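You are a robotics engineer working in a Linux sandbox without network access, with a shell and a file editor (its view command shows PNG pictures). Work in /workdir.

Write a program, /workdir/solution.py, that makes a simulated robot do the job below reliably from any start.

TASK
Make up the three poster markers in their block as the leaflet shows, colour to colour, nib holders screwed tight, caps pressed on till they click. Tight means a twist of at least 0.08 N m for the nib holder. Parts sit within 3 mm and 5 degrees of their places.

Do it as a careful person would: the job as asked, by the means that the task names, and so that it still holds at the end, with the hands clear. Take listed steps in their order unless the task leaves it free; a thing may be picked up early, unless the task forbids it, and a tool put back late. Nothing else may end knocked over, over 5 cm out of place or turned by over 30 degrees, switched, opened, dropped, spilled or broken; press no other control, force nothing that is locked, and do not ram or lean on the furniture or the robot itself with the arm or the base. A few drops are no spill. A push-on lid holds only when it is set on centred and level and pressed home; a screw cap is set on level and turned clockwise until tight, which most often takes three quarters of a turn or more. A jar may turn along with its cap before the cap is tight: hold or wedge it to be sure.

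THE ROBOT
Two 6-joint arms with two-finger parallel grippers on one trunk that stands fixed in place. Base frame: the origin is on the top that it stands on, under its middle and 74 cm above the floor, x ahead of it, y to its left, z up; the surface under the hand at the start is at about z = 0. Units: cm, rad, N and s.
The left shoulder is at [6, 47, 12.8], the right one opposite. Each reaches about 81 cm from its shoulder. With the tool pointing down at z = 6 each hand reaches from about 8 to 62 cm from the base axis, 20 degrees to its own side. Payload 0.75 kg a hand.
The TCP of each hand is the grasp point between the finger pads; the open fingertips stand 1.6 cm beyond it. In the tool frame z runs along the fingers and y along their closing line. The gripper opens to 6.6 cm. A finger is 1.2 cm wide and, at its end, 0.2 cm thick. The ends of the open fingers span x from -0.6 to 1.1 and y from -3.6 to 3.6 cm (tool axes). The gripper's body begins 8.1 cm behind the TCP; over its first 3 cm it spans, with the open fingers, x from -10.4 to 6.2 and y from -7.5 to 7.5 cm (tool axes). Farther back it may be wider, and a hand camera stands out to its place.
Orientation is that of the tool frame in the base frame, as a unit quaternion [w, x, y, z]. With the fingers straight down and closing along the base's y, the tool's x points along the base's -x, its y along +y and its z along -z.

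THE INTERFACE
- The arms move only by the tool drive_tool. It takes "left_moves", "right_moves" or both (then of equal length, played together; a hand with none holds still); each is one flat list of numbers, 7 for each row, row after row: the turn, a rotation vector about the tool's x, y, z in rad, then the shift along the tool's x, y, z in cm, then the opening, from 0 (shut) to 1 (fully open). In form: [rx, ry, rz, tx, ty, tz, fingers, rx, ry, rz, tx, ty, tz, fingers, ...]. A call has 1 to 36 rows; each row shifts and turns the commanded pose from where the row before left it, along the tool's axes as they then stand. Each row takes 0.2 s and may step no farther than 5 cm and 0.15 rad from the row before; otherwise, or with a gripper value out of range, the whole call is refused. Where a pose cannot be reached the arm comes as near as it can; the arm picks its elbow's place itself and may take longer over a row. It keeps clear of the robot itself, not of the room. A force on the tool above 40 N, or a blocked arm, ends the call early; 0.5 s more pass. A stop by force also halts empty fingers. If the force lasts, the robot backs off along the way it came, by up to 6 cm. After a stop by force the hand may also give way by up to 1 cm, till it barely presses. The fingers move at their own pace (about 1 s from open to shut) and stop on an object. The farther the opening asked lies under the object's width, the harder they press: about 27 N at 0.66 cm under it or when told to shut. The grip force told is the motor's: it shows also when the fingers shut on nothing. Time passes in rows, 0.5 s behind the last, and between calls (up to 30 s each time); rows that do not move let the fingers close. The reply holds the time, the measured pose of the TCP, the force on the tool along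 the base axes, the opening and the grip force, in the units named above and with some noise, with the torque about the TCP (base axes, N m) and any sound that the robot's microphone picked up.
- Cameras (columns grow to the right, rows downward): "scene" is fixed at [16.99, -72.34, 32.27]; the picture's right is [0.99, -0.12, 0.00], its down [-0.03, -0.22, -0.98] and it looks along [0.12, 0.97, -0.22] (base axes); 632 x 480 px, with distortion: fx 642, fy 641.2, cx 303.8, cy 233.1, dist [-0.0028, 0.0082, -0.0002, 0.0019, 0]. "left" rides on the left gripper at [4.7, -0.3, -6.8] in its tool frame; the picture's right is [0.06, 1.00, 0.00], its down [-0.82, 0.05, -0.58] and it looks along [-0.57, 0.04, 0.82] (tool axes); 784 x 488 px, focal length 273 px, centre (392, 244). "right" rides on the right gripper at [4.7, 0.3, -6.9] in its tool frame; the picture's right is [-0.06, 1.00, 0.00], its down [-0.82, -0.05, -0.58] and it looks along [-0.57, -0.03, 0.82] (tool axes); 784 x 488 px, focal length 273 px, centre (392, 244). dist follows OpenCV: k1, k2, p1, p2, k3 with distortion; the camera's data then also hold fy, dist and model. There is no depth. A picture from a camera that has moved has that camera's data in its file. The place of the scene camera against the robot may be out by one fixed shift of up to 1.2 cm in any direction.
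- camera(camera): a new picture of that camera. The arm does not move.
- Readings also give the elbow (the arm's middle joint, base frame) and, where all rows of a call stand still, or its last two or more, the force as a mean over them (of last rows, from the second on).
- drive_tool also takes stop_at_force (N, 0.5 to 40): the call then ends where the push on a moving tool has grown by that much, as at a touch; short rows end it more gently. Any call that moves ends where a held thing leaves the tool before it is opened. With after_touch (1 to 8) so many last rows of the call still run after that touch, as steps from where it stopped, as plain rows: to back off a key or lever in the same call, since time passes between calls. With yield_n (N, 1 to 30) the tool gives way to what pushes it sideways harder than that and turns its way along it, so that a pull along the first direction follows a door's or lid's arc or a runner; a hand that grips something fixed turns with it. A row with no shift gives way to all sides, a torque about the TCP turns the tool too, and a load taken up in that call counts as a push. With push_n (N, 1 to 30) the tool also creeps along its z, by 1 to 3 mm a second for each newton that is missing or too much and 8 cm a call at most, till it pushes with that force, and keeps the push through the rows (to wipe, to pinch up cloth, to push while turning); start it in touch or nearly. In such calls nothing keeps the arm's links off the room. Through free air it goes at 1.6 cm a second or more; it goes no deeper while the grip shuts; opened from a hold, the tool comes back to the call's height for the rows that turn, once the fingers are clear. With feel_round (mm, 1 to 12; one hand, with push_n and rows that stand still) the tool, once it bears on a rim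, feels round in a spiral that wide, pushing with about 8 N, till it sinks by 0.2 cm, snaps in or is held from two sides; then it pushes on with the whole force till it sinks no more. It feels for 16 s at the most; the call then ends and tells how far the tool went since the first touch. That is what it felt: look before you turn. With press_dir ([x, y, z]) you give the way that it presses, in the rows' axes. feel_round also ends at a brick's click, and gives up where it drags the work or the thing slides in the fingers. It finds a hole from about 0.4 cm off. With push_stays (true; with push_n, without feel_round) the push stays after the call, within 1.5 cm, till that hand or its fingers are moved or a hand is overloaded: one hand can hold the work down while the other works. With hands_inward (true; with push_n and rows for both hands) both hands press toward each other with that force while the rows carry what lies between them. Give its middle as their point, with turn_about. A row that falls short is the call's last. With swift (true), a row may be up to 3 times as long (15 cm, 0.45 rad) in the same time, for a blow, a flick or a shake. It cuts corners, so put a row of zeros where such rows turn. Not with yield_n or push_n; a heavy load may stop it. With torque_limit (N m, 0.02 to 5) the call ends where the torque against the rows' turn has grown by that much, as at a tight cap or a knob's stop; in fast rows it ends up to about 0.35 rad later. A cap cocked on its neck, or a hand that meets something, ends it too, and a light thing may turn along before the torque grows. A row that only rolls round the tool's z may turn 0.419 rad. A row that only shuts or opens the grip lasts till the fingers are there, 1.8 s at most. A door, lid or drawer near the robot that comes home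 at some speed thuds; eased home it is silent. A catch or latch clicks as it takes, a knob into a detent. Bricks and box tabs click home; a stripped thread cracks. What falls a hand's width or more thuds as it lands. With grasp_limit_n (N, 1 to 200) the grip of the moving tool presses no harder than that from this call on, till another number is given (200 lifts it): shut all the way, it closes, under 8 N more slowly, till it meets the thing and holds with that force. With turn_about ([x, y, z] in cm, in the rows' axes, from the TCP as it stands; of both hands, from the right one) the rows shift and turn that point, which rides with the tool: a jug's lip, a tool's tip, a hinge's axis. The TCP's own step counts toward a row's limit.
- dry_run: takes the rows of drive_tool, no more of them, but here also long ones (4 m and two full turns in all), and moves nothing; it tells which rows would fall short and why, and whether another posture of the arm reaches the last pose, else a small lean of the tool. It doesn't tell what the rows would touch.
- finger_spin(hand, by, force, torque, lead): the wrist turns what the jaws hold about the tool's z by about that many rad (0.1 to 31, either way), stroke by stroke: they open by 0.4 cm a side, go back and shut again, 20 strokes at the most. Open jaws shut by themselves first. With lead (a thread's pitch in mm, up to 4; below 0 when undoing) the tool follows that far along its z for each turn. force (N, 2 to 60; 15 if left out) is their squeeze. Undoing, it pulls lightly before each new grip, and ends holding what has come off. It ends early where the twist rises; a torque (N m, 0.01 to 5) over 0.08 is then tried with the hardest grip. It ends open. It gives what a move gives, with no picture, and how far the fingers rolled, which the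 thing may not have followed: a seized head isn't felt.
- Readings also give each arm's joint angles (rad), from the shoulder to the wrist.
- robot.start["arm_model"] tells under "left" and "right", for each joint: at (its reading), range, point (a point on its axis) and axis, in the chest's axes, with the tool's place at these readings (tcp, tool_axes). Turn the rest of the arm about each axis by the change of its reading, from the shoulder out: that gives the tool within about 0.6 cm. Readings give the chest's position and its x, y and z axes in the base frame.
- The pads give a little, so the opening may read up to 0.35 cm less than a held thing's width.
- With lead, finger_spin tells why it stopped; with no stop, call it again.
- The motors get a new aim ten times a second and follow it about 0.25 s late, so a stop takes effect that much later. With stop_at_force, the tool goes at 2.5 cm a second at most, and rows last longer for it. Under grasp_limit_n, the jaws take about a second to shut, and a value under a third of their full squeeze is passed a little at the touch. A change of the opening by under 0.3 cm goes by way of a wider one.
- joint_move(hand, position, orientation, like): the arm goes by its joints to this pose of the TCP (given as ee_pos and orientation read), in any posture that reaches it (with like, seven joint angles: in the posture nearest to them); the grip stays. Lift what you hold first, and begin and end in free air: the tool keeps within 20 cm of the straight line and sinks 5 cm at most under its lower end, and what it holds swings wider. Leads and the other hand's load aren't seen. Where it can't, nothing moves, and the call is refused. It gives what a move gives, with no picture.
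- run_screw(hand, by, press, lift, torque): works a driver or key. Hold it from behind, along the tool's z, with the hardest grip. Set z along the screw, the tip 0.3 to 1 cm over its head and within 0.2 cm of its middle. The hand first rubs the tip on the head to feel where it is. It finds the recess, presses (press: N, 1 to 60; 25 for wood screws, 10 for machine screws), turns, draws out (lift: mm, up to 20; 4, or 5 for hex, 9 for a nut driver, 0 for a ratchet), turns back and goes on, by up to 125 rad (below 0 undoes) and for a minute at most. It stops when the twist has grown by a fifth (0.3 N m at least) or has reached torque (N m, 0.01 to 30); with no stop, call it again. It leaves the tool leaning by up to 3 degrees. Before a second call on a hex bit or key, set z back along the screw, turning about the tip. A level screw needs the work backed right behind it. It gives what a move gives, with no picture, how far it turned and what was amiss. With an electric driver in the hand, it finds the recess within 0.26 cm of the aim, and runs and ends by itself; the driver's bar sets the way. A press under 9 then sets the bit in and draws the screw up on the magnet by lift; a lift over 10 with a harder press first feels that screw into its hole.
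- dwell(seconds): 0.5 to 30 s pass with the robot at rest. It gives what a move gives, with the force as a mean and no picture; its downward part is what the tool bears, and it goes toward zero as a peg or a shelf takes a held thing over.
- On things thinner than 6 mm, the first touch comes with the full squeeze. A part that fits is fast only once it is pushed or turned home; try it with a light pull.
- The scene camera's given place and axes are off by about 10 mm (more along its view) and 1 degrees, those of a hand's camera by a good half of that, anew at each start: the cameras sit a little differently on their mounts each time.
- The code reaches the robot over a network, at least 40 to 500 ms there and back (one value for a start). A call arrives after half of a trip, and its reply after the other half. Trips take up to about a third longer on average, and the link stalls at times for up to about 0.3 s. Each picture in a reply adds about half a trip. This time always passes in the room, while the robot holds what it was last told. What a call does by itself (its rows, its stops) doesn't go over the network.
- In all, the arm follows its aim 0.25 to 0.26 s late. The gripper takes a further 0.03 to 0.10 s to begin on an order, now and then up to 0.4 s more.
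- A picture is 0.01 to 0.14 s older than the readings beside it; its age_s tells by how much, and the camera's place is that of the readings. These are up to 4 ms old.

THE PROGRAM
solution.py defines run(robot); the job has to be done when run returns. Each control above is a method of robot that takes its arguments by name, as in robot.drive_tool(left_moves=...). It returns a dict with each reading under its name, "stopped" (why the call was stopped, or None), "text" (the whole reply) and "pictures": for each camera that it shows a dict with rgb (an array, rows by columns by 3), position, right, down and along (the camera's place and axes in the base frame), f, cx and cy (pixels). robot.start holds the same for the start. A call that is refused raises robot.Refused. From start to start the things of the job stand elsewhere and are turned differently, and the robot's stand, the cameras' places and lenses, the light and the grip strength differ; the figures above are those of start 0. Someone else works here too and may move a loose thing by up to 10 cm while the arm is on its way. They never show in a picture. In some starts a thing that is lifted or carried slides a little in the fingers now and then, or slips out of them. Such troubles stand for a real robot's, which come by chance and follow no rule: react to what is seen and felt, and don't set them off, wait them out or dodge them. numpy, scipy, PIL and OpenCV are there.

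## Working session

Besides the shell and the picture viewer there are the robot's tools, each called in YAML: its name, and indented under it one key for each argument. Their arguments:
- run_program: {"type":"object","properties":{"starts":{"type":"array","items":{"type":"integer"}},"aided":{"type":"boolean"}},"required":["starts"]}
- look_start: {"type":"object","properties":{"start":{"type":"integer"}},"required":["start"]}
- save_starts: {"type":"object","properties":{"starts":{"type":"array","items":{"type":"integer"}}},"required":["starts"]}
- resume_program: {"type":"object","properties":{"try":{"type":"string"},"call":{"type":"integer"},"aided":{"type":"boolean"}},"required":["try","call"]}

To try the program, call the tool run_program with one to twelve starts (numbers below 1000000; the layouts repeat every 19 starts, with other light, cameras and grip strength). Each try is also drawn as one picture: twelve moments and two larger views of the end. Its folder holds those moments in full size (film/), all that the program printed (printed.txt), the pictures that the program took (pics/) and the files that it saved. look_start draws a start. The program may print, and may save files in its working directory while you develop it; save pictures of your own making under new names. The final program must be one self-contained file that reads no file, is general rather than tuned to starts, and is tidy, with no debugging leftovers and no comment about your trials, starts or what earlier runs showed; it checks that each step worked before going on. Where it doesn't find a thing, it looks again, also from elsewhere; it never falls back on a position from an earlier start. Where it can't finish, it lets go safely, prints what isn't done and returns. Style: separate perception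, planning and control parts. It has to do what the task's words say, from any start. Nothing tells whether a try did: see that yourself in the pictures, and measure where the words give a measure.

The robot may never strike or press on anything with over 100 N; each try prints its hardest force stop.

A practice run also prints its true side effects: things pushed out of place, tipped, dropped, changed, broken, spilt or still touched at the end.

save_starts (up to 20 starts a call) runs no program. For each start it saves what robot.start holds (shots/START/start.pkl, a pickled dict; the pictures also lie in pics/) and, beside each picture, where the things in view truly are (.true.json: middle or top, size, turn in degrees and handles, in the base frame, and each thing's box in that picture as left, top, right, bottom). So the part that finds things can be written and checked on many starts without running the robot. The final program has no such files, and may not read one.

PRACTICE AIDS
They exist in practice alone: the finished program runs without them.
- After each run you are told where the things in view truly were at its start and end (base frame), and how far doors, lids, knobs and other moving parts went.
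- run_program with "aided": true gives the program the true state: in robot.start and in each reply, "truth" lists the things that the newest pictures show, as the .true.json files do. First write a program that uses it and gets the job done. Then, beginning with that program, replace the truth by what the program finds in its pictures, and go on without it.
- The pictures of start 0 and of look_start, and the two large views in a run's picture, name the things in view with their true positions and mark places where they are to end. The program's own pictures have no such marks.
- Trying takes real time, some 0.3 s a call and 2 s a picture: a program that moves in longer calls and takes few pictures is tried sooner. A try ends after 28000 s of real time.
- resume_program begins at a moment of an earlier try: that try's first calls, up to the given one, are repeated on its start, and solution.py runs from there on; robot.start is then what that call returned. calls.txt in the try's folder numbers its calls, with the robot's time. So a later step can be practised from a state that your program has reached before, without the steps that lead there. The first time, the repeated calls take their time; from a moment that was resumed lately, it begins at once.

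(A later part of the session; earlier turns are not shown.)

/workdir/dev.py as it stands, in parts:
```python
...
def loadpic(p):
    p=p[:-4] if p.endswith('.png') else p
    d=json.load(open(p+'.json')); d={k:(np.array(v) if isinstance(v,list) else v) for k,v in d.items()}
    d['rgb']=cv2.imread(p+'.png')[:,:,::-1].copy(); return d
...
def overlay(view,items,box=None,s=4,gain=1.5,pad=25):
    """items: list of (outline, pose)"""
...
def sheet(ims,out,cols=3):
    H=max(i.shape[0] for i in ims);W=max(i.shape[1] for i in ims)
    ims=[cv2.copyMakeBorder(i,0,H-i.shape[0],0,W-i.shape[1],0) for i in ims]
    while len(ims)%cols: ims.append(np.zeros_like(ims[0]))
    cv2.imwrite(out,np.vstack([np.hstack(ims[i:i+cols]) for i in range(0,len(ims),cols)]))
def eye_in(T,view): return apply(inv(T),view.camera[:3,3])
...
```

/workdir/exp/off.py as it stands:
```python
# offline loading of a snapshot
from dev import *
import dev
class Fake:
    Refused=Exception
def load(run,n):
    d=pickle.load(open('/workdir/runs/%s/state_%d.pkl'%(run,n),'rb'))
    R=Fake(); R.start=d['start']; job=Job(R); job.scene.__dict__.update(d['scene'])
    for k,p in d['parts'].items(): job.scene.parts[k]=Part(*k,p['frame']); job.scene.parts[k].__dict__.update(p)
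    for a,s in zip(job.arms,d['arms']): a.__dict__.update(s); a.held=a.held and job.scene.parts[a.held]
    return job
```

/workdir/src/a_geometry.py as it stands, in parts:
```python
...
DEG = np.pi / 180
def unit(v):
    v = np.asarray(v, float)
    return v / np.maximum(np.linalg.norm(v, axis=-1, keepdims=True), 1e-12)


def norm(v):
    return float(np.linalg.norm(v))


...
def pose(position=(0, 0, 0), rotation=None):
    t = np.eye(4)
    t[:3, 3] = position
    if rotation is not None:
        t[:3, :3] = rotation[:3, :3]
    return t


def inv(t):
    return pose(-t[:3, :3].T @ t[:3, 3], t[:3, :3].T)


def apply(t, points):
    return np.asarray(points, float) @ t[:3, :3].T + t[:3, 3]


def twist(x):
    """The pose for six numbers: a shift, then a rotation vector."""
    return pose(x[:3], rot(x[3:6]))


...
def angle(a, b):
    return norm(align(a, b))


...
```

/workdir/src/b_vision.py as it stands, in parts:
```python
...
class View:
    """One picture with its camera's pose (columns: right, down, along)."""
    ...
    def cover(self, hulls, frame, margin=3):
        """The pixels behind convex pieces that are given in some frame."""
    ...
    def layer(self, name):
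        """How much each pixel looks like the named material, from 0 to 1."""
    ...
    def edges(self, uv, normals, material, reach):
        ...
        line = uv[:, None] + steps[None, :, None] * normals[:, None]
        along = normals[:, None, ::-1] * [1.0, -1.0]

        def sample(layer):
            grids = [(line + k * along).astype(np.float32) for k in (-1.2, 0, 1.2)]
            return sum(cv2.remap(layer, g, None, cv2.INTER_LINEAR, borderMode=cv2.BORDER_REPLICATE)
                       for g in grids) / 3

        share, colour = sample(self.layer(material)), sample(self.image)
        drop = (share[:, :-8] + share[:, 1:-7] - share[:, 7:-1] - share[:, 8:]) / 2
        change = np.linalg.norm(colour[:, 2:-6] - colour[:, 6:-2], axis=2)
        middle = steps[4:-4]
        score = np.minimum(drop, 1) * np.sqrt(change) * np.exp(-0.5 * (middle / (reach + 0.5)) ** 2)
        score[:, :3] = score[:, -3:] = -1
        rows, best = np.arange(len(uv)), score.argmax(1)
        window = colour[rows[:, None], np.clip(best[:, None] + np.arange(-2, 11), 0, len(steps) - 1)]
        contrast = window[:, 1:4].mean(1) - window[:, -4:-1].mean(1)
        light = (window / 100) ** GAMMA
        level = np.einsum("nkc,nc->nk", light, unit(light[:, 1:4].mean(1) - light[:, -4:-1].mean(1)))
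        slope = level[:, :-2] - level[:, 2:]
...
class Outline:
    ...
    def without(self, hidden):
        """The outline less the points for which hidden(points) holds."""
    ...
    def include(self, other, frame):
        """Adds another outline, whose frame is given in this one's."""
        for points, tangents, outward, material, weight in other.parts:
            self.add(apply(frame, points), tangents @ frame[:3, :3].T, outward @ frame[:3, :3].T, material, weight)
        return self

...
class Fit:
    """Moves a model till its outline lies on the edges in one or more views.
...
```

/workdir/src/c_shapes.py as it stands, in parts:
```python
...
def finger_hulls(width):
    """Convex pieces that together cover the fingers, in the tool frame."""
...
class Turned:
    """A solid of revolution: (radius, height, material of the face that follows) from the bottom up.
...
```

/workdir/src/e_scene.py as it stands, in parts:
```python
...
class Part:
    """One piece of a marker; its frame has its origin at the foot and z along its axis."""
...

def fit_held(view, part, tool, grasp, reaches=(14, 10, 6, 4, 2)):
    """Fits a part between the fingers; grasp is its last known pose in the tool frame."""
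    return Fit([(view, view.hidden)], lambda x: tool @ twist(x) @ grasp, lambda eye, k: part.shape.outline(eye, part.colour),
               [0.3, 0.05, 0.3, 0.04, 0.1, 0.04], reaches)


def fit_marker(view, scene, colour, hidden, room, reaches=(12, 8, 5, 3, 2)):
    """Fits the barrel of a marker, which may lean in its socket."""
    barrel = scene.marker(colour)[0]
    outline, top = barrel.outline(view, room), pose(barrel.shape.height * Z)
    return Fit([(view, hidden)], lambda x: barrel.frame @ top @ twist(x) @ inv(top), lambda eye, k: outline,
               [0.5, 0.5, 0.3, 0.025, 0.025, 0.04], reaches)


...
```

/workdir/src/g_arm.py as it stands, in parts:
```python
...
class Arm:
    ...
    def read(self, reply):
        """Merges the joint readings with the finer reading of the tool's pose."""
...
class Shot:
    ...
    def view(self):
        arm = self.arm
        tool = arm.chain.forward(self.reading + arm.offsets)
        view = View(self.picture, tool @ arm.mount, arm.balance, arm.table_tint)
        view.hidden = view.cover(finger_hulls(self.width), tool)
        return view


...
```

View /workdir/view/m.png

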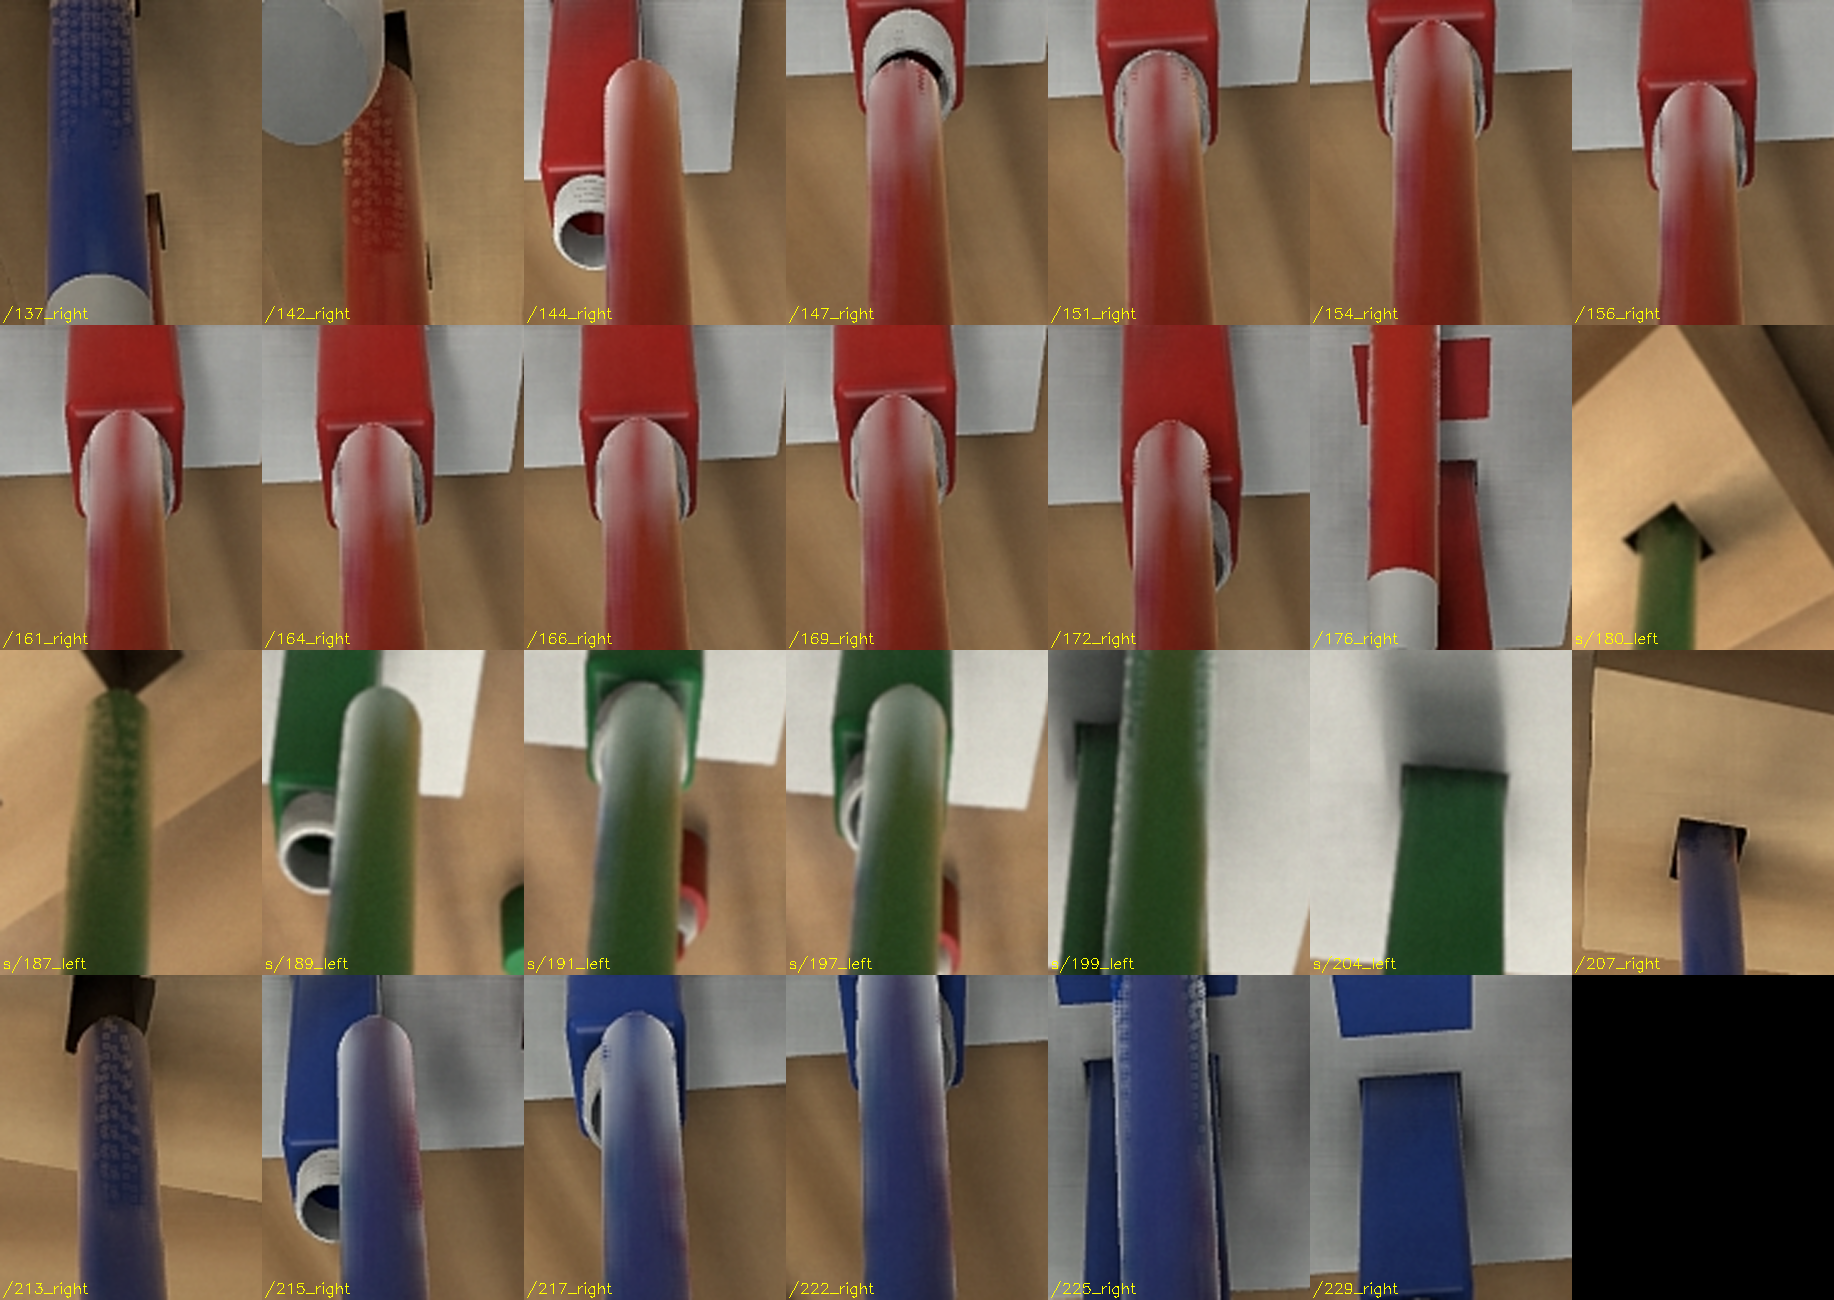

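```bash
cd /workdir && python3 - <<'EOF'
s=open('src/b_vision.py').read()
old="""        share, colour = sample(self.layer(material)), sample(self.image)
        drop = (share[:, :-8] + share[:, 1:-7] - share[:, 7:-1] - share[:, 8:]) / 2
        change = np.linalg.norm(colour[:, 2:-6] - colour[:, 6:-2], axis=2)
"""
new="""        colour = sample(self.image)
        change = np.linalg.norm(colour[:, 2:-6] - colour[:, 6:-2], axis=2)
        if material == "any":
            drop = np.ones_like(change)
        else:
            share = sample(self.layer(material))
            drop = (share[:, :-8] + share[:, 1:-7] - share[:, 7:-1] - share[:, 8:]) / 2
"""
assert old in s
s=s.replace(old,new)
open('src/b_vision.py','w').write(s)
s=open('src/e_scene.py').read()
old=s[s.index('def fit_held'):s.index('def fit_marker')]
new='''def fit_held(view, part, tool, grasp):
    """Fits a part between the fingers; grasp is its last known pose in the tool frame.

    The lower half of a cartridge mirrors its surroundings, so there any edge counts, whatever its colour.
    """
    eye = apply(inv(tool @ grasp), view.camera[:3, 3])
    outline = part.shape.outline(eye, part.colour)

    def attempt(reaches, x=None, lean=0.1):
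        return Fit([(view, view.hidden)], lambda y: tool @ twist(y) @ grasp, lambda eye, k: outline,
                   [0.3, 0.05, 0.3, 0.04, lean, 0.04], reaches, x)

    if part.kind != "cartridge":
        return attempt((14, 10, 6, 4, 2))
    outline = outline.without(lambda points: points[:, 2] < 5)
    x = attempt((20, 14, 10, 6, 4, 2), lean=0.003).x
    lower = part.shape.outline(eye, "any").without(lambda points: points[:, 2] > 5)
    foot = lower.without(lambda points: points[:, 2] > 0)
    outline.include(lower, np.eye(4)).include(foot, np.eye(4)).include(foot, np.eye(4))
    fits = [attempt((3, 2, 2), x + [0, 0, 0, 0, lean, 0]) for lean in np.arange(-4, 4.1) * 1.2 * DEG]
    return max(fits, key=lambda fit: fit.share - abs(fit.x[4]))


'''
s=s.replace(old,new)
open('src/e_scene.py','w').write(s)
EOF
cat >> exp/off.py <<'EOF'
def views_of(run):
    D=pickle.load(open('/workdir/runs/%s/rec.pkl'%run,'rb')); fs=sorted((f for f in glob.glob('/workdir/runs/%s/pics/*.png'%run) if '/000_' not in f),key=lambda f:int(f.split('/')[-1].split('_')[0]))
    cams=[i+D['base']+1 for i,e in enumerate(D['log']) if e[0]=='camera']; fs=fs[-len(cams):]
    out=[]
    for V in D['views']:
        f=fs[cams.index(V['n'])]; v=View(loadpic(f),V['camera'],V['balance'],V['tint']); v.hidden=v.cover(finger_hulls(V['width']),V['tool'])
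        V['view']=v; V['file']=f; V['truth']=D['log'][V['n']-D['base']-1][2].get('truth'); out.append(V)
    return out
EOF
cat > exp/d3.py <<'EOF'
from exp.off import *
import time
ims=[]; g=None
for V in views_of('020_start60'):
    if not V['held']: g=None; continue
    if g is None: g=V['grasp']
    v=V['view']; part=Part(*V['held'],None); t=time.time()
    f=fit_held(v,part,V['tool'],g); g=inv(V['tool'])@f.pose
    tr=[t for t in V['truth'] if t['name']=='ink cartridge' and t['centre'][2]>8]
    print(V['n'],f.x[:3].round(2),(f.x[3:]/DEG).round(1),'%.2f'%f.share,'mid',apply(f.pose,5.75*Z).round(2),'tilt %.1f'%(angle(f.pose[:3,2],Z)/DEG),[(t['centre'],t['tilt']) for t in tr],'%.1fs'%(time.time()-t))
    z=overlay(v,[(part.shape.outline(eye_in(f.pose,v),'red'),f.pose)],(345,0,440,320),2.5,1.2); ims.append(z)
sheet(ims[:16],'view/m.png',8)
EOF
./py exp/d3.py
```

```text
116 [-0.02 -0.   -0.13] [ 0.1 -3.9  0. ] 0.67 mid [ 40.38 -14.92  10.43] tilt 2.4 [([39.8, -15.3, 10.6], 0)] 0.1s
118 [ 0.09 -0.01 -0.09] [-0.   3.6  0.2] 0.84 mid [19.47 14.77 17.38] tilt 1.8 [([18.8, 14.6, 17.5], 1)] 0.1s
120 [-0.12  0.02  0.17] [ 0.   0.9 -0.3] 0.72 mid [21.88 17.06 17.52] tilt 1.7 [([21.2, 16.8, 17.7], 1)] 0.1s
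124 [-0.16  0.    0.05] [ 0.4  2.1 -0.3] 0.76 mid [21.8  17.04 16.51] tilt 3.2 [([21.1, 16.7, 16.7], 0)] 0.1s
126 [-0.29 -0.04 -0.35] [-0.7  4.1  1.6] 0.87 mid [22.03 16.86 16.58] tilt 5.9 [([21.3, 16.6, 16.7], 3)] 0.1s
128 [ 0.11 -0.01  0.02] [ 0.1 -6.4  0.2] 0.75 mid [21.91 16.58 16.53] tilt 3.5 [([21.2, 16.3, 16.8], 1)] 0.1s
133 [ 0.  0. -0.] [ 0.1 -0.4 -0.1] 0.86 mid [21.94 16.83 16.53] tilt 3.8 [([21.2, 16.4, 16.7], 1)] 0.1s
135 [-0.09  0.05 -0.08] [ 1.  -0.5 -1.6] 0.86 mid [21.62 16.95 16.5 ] tilt 3.8 [([20.9, 16.5, 16.7], 1)] 0.1s
137 [-0.   -0.01 -0.04] [-0.2  0.5  0.4] 0.82 mid [21.73 16.85 16.5 ] tilt 2.8 [([21.0, 16.5, 16.7], 1)] 0.1s
140 [-0.11  0.01 -0.01] [ 0.2  3.  -0.5] 0.84 mid [21.71 17.   16.52] tilt 4.1 [([21.0, 16.6, 16.7], 1)] 0.1s
142 [-0.1  -0.03 -0.22] [-0.8 -2.   1.5] 0.89 mid [21.99 16.56 15.56] tilt 3.8 [([21.3, 16.2, 15.8], 1)] 0.1s
156 [ 0.08 -0.02 -0.33] [ 0.4 -2.4  0.3] 0.70 mid [ 41.65 -11.54  11.37] tilt 3.2 [([40.8, -11.0, 11.3], 2)] 0.1s
158 [0.06 0.01 0.01] [-0.2  3.   0.1] 0.80 mid [36.06 15.74 17.58] tilt 1.0 [([35.6, 16.2, 17.6], 2)] 0.1s
160 [-0.03 -0.    0.05] [-0.1  0.3  0.1] 0.86 mid [33.94 13.38 17.48] tilt 5.2 [([33.5, 13.8, 17.5], 3)] 0.1s
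165 [ 0.03  0.01 -0.04] [ 0.1 -0.3 -0.2] 0.89 mid [33.95 13.21 16.29] tilt 7.8 [([33.5, 13.6, 16.4], 6)] 0.1s
167 [-0.    0.03 -0.22] [ 0.3  4.8 -0.4] 0.73 mid [34.27 13.91  9.97] tilt 12.9 [([33.9, 14.4, 9.9], 17)] 0.1s
179 [-0.08 -0.   -0.14] [ 0.2  0.6 -0.1] 0.77 mid [ 39.74 -19.86  10.54] tilt 1.3 [([39.0, -19.6, 10.6], 0)] 0.1s
181 [-0.01 -0.02  0.04] [0.  0.2 0.1] 0.78 mid [25.41 12.43 17.38] tilt 3.0 [([24.7, 12.2, 17.5], 2)] 0.1s
183 [-0.03  0.    0.02] [-0.1  0.5  0. ] 0.84 mid [27.37 14.72 16.58] tilt 5.0 [([26.7, 14.5, 16.8], 3)] 0.1s
188 [ 0.17  0.02 -0.5 ] [ 0.  -2.7 -0.3] 0.69 mid [27.75 14.87 16.86] tilt 0.8 [([27.0, 14.6, 16.7], 7)] 0.1s
190 [ 0.14  0.09 -0.39] [-0.7 -1.   0.9] 0.33 mid [27.08 14.3   9.32] tilt 0.8 [([26.5, 13.8, 9.1], 17)] 0.1s
```

View /workdir/view/m.png

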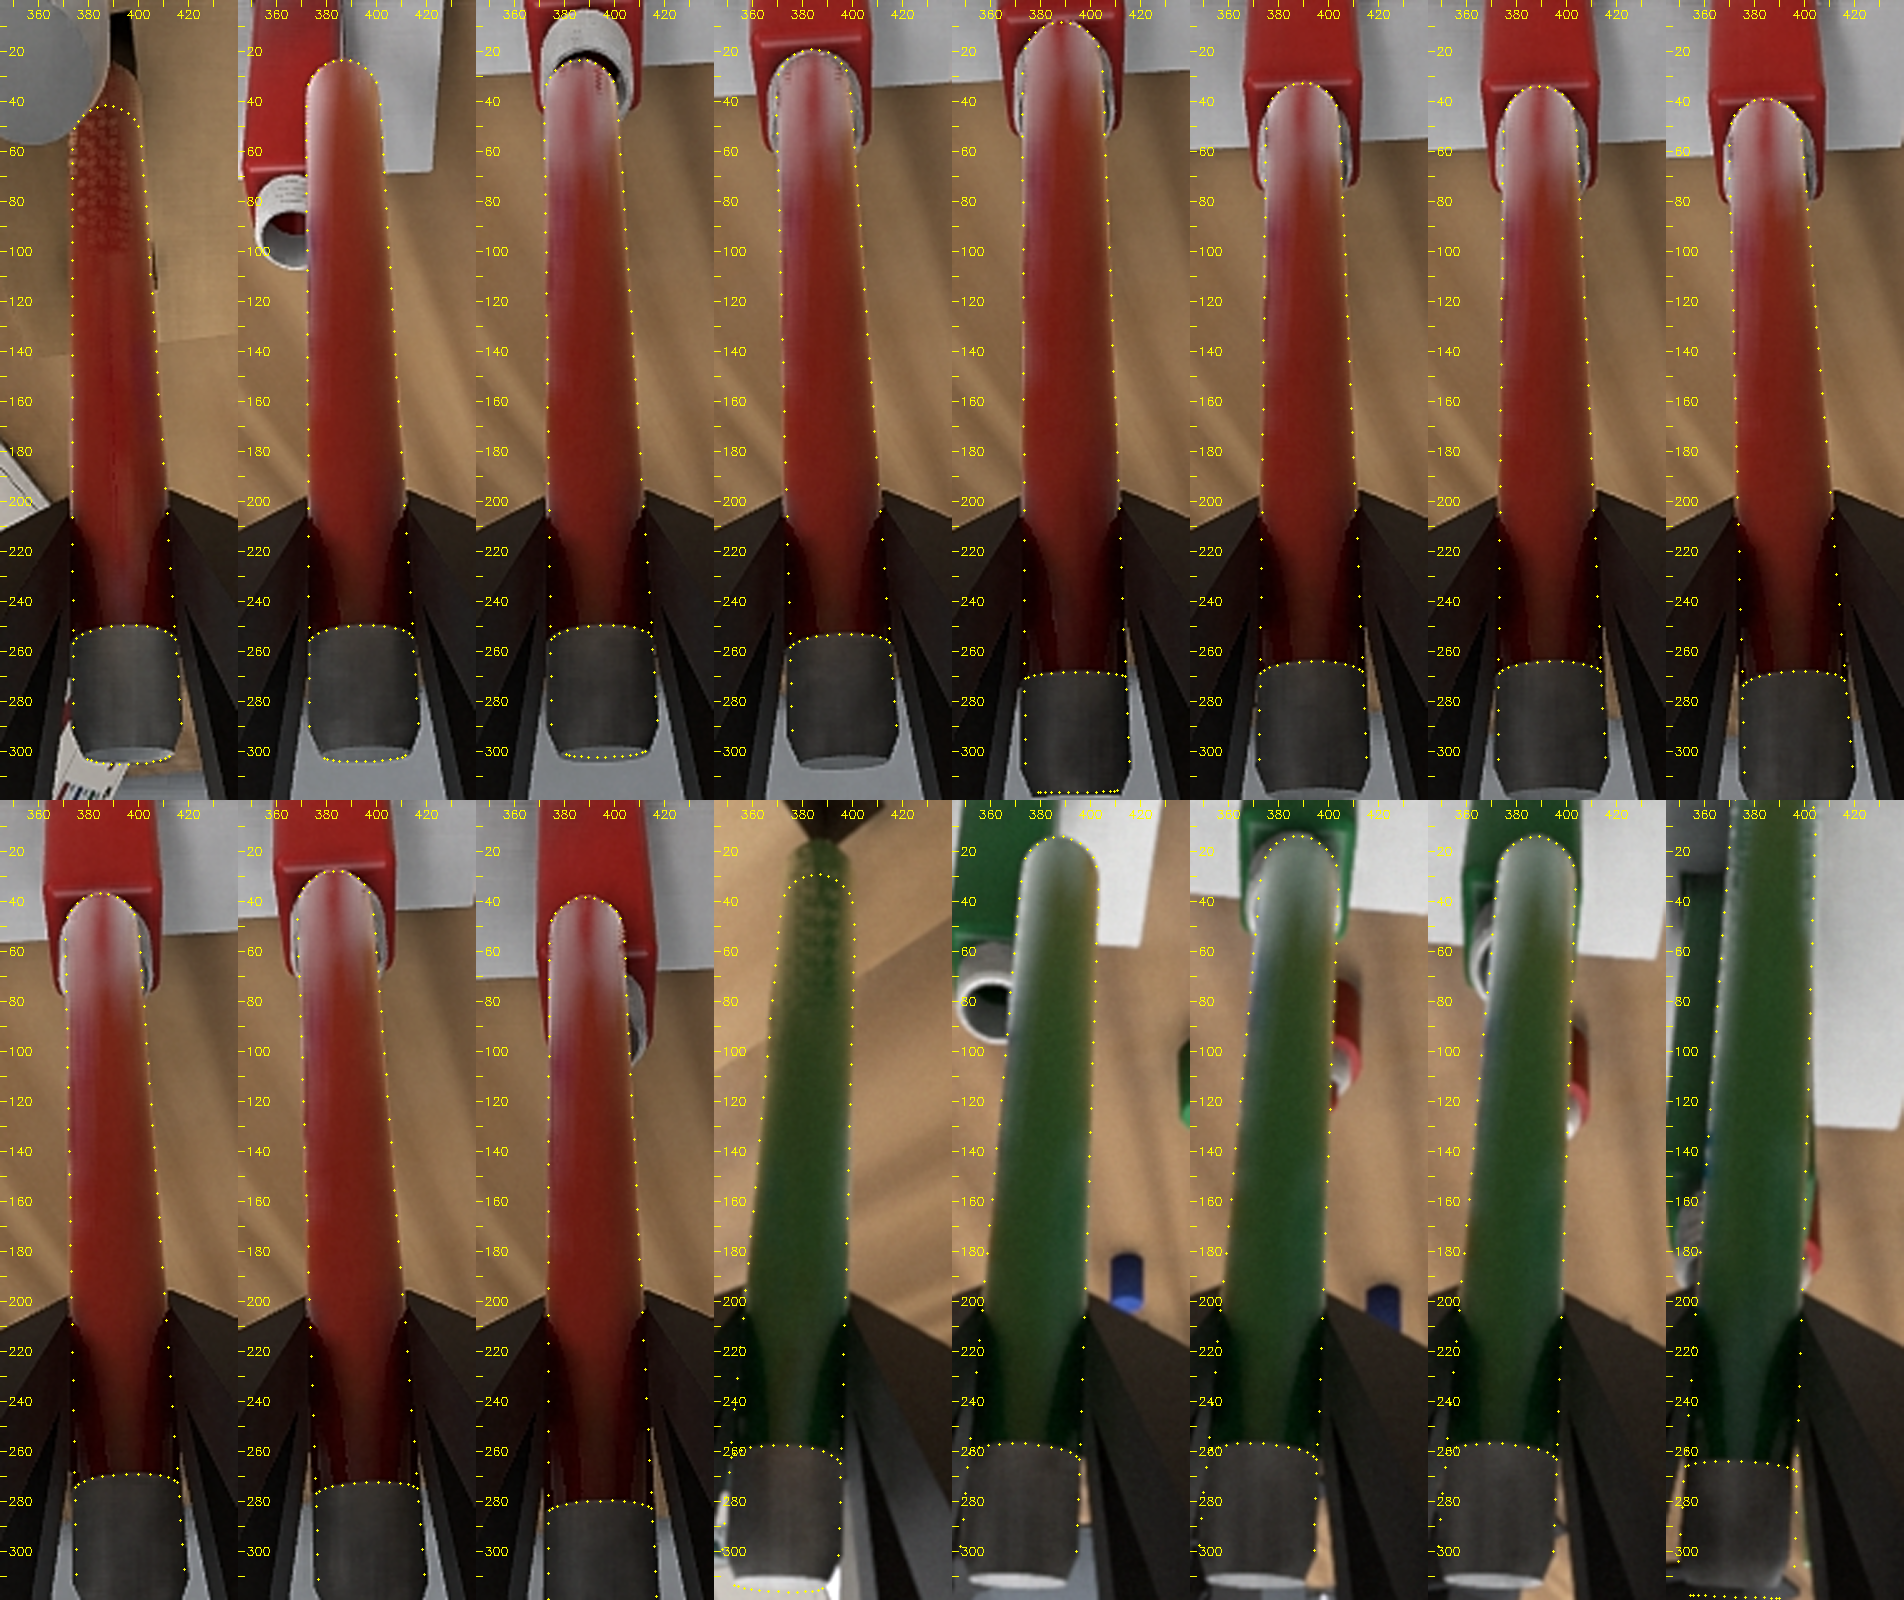

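```bash
cd /workdir && cat > exp/d4.py <<'EOF'
from exp.off import *
import dev
VS=[V for V in views_of('020_start60') if V['held']]
def cart(r,wb,t0,rt): return Turned([(0,0,'colour'),(r,0,'colour'),(r,wb,'any'),(r,t0,'any'),(rt,11.5,'any'),(0,11.5,None)])
for r,wb,t0,rt in [(.65,10.1,11.3,.5),(.625,10.1,11.3,.5),(.625,10.1,11.0,.5),(.625,10.2,11.0,.5),(.625,10.0,11.0,.5),(.6,10.1,11.0,.5),(.625,10.3,11.0,.5)]:
    SH=cart(r,wb,t0,rt); out=[]; g=None; ims=[]
    for V in VS:
        if V['n'] in(116,156,179): g=V['grasp']; continue
        if V['n'] in (167,188,190): continue
        v=V['view']; part=Part(*V['held'],None); part.shape=SH
        f=fit_held(v,part,V['tool'],g); g=inv(V['tool'])@f.pose
        tr=[t for t in V['truth'] if t['name']=='ink cartridge' and t['centre'][2]>8][0]
        d=apply(f.pose,5.75*Z)-tr['centre']; fw=unit(V['tool'][:3,2]*[1,1,0]); d=d-[.62,.0,0]
        out.append([f.share,d@fw,d[2],angle(f.pose[:3,2],Z)/DEG-tr['tilt']])
        if V['n'] in(118,120,158,160,181,183): ims.append(overlay(v,[(part.shape.outline(eye_in(f.pose,v),'red'),f.pose)],(345,220,440,330),3,2))
    print(r,wb,t0,rt,np.mean(out,0),np.std(out,0))
    if (r,wb,t0)==(.625,10.1,11.0): sheet(ims,'view/m.png',6)
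EOF
./py exp/d4.py; python3 - <<'EOF'
import json,glob
for t in json.load(open(glob.glob('/workdir/shots/3/pics/*scene.true.json')[0]))['things']: print(t)
EOF
```

```text
0.65 10.1 11.3 0.5 [ 0.898  0.282 -0.087  0.916] [0.048 0.189 0.057 1.105]
0.625 10.1 11.3 0.5 [ 0.919  0.132 -0.05   0.586] [0.038 0.174 0.066 0.739]
0.625 10.1 11.0 0.5 [ 0.892  0.124 -0.046  0.554] [0.044 0.172 0.068 0.774]
0.625 10.2 11.0 0.5 [ 0.894 -0.006 -0.05   0.133] [0.049 0.193 0.045 0.746]
0.625 10.0 11.0 0.5 [ 0.87   0.199 -0.007  1.42 ] [0.043 0.238 0.135 1.145]
0.6 10.1 11.0 0.5 [ 0.846  0.093 -0.014  0.179] [0.067 0.332 0.097 0.865]
0.625 10.3 11.0 0.5 [ 0.874 -0.094 -0.044  0.786] [0.046 0.194 0.083 1.735]
{'name': 'marker block', 'centre': [27.3, 15.3, 1.7], 'size': [20.0, 8.0, 3.4], 'yaw': -21.0, 'tilt': 0, 'foot_top_z': [0.0, 3.4], 'box': [240, 181, 351, 300]}
{'name': 'marker barrel', 'centre': [27.7, 39.0, 1.1], 'size': [2.2, 2.2, 10.2], 'yaw': -97.0, 'tilt': 90, 'foot_top_z': [0.0, 2.2], 'box': [153, 171, 192, 225]}
{'name': 'ink cartridge', 'centre': [39.9, -15.3, 6.4], 'size': [1.3, 1.3, 11.5], 'yaw': -101.0, 'tilt': 0, 'foot_top_z': [0.6, 12.1], 'box': [488, 211, 508, 229]}
{'name': 'marker barrel', 'centre': [27.1, 28.3, 1.1], 'size': [2.2, 2.2, 10.2], 'yaw': -90.0, 'tilt': 90, 'foot_top_z': [0.0, 2.2], 'box': [210, 191, 242, 247]}
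{'name': 'ink cartridge', 'centre': [39.0, -19.7, 6.4], 'size': [1.3, 1.3, 11.5], 'yaw': -101.0, 'tilt': 0, 'foot_top_z': [0.6, 12.1], 'box': [513, 222, 541, 241]}
{'name': 'marker barrel', 'centre': [42.2, 26.0, 1.1], 'size': [2.2, 2.2, 10.2], 'yaw': -88.0, 'tilt': 90, 'foot_top_z': [0.0, 2.2], 'box': [255, 122, 282, 176]}
{'name': 'ink cartridge', 'centre': [40.8, -10.9, 6.4], 'size': [1.3, 1.3, 11.5], 'yaw': -101.0, 'tilt': 0, 'foot_top_z': [0.6, 12.1], 'box': [465, 192, 486, 216]}
{'name': 'nib holder', 'centre': [31.0, 3.8, 2.7], 'size': [2.4, 2.4, 5.3], 'yaw': -161.0, 'tilt': 0, 'foot_top_z': [0.0, 5.3], 'box': [360, 231, 375, 250]}
{'name': 'marker cap', 'centre': [23.5, 4.3, 1.6], 'size': [2.3, 2.2, 3.2], 'yaw': 93.0, 'tilt': 0, 'foot_top_z': [0.0, 3.2], 'box': [344, 271, 358, 289]}
{'name': 'nib holder', 'centre': [25.6, -6.2, 2.7], 'size': [2.4, 2.4, 5.3], 'yaw': 156.0, 'tilt': 0, 'foot_top_z': [0.0, 5.3], 'box': [406, 280, 424, 298]}
{'name': 'marker cap', 'centre': [29.3, -15.1, 1.6], 'size': [2.3, 2.2, 3.2], 'yaw': 156.0, 'tilt': 0, 'foot_top_z': [0.0, 3.2], 'box': [464, 277, 482, 294]}
{'name': 'nib holder', 'centre': [15.5, -10.4, 2.7], 'size': [2.4, 2.4, 5.3], 'yaw': -173.0, 'tilt': 0, 'foot_top_z': [0.0, 5.3], 'box': [413, 347, 432, 364]}
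{'name': 'marker cap', 'centre': [36.3, 0.1, 1.6], 'size': [2.3, 2.2, 3.2], 'yaw': -60.0, 'tilt': 0, 'foot_top_z': [0.0, 3.2], 'box': [389, 211, 405, 229]}
{'name': 'cartridge holder', 'centre': [39.9, -15.3, 2.0], 'size': [14.0, 6.0, 4.0], 'yaw': -101.0, 'tilt': 0, 'foot_top_z': [0.0, 4.0], 'box': [443, 191, 540, 266]}
{'name': 'memo cube', 'centre': [36.0, -27.0, 2.5], 'size': [5.1, 5.1, 5.0], 'yaw': -94.0, 'tilt': 0, 'foot_top_z': [0.0, 5.0], 'box': [530, 246, 577, 292]}
{'name': 'memo cube', 'centre': [26.5, -26.5, 2.5], 'size': [5.1, 5.1, 5.0], 'yaw': -87.0, 'tilt': 0, 'foot_top_z': [0.0, 5.0], 'box': [515, 301, 564, 345]}
```

View /workdir/view/m.png

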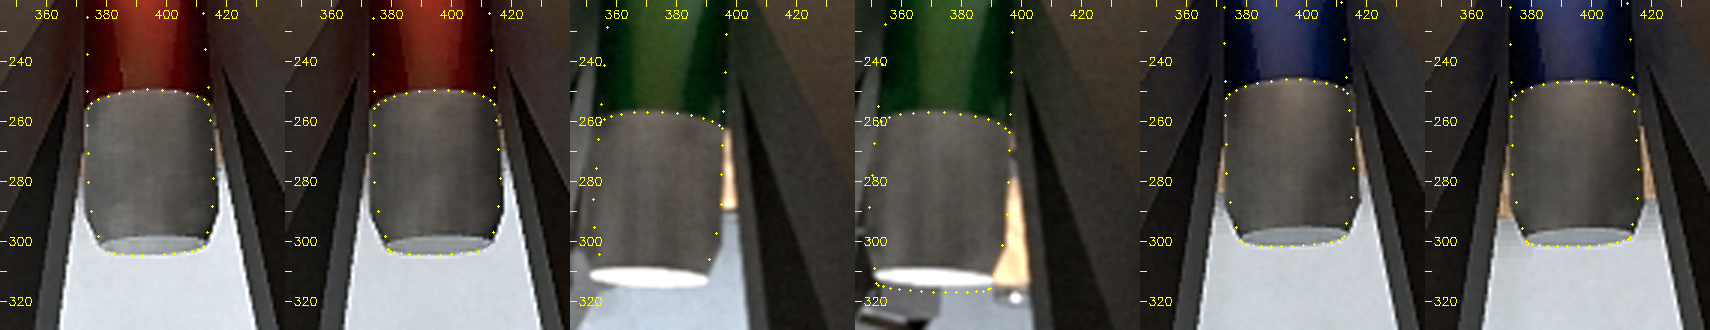

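```bash
cd /workdir && sed -i 's/^for r,wb,t0,rt in .*/for r,wb,t0,rt in [(.65,10.2,11.2,.5),(.635,10.2,11.2,.5),(.625,10.2,11.2,.5),(.635,10.15,11.2,.5),(.635,10.25,11.2,.5),(.635,10.3,11.2,.5),(.65,10.3,11.2,.5),(.635,10.2,11.2,.53)]:/; s/==(.625,10.1,11.0)/==(.635,10.2,11.2)/' exp/d4.py && ./py exp/d4.py
```

```text
0.65 10.2 11.2 0.5 [ 0.872  0.151 -0.078  0.48 ] [0.053 0.216 0.064 1.345]
0.635 10.2 11.2 0.5 [ 0.897  0.044 -0.055  0.055] [0.058 0.204 0.046 0.812]
0.625 10.2 11.2 0.5 [ 0.92  -0.025 -0.038  0.059] [0.05  0.171 0.035 0.715]
0.635 10.15 11.2 0.5 [ 0.91   0.106 -0.05  -0.012] [0.049 0.185 0.045 0.832]
0.635 10.25 11.2 0.5 [ 0.874  0.023 -0.068  0.443] [0.053 0.193 0.082 1.337]
0.635 10.3 11.2 0.5 [ 0.855 -0.035 -0.053  0.963] [0.051 0.213 0.085 1.862]
0.65 10.3 11.2 0.5 [ 0.829  0.117 -0.138  0.817] [0.048 0.169 0.088 1.618]
0.635 10.2 11.2 0.53 [ 0.91   0.063 -0.066  0.042] [0.051 0.189 0.042 0.746]
```

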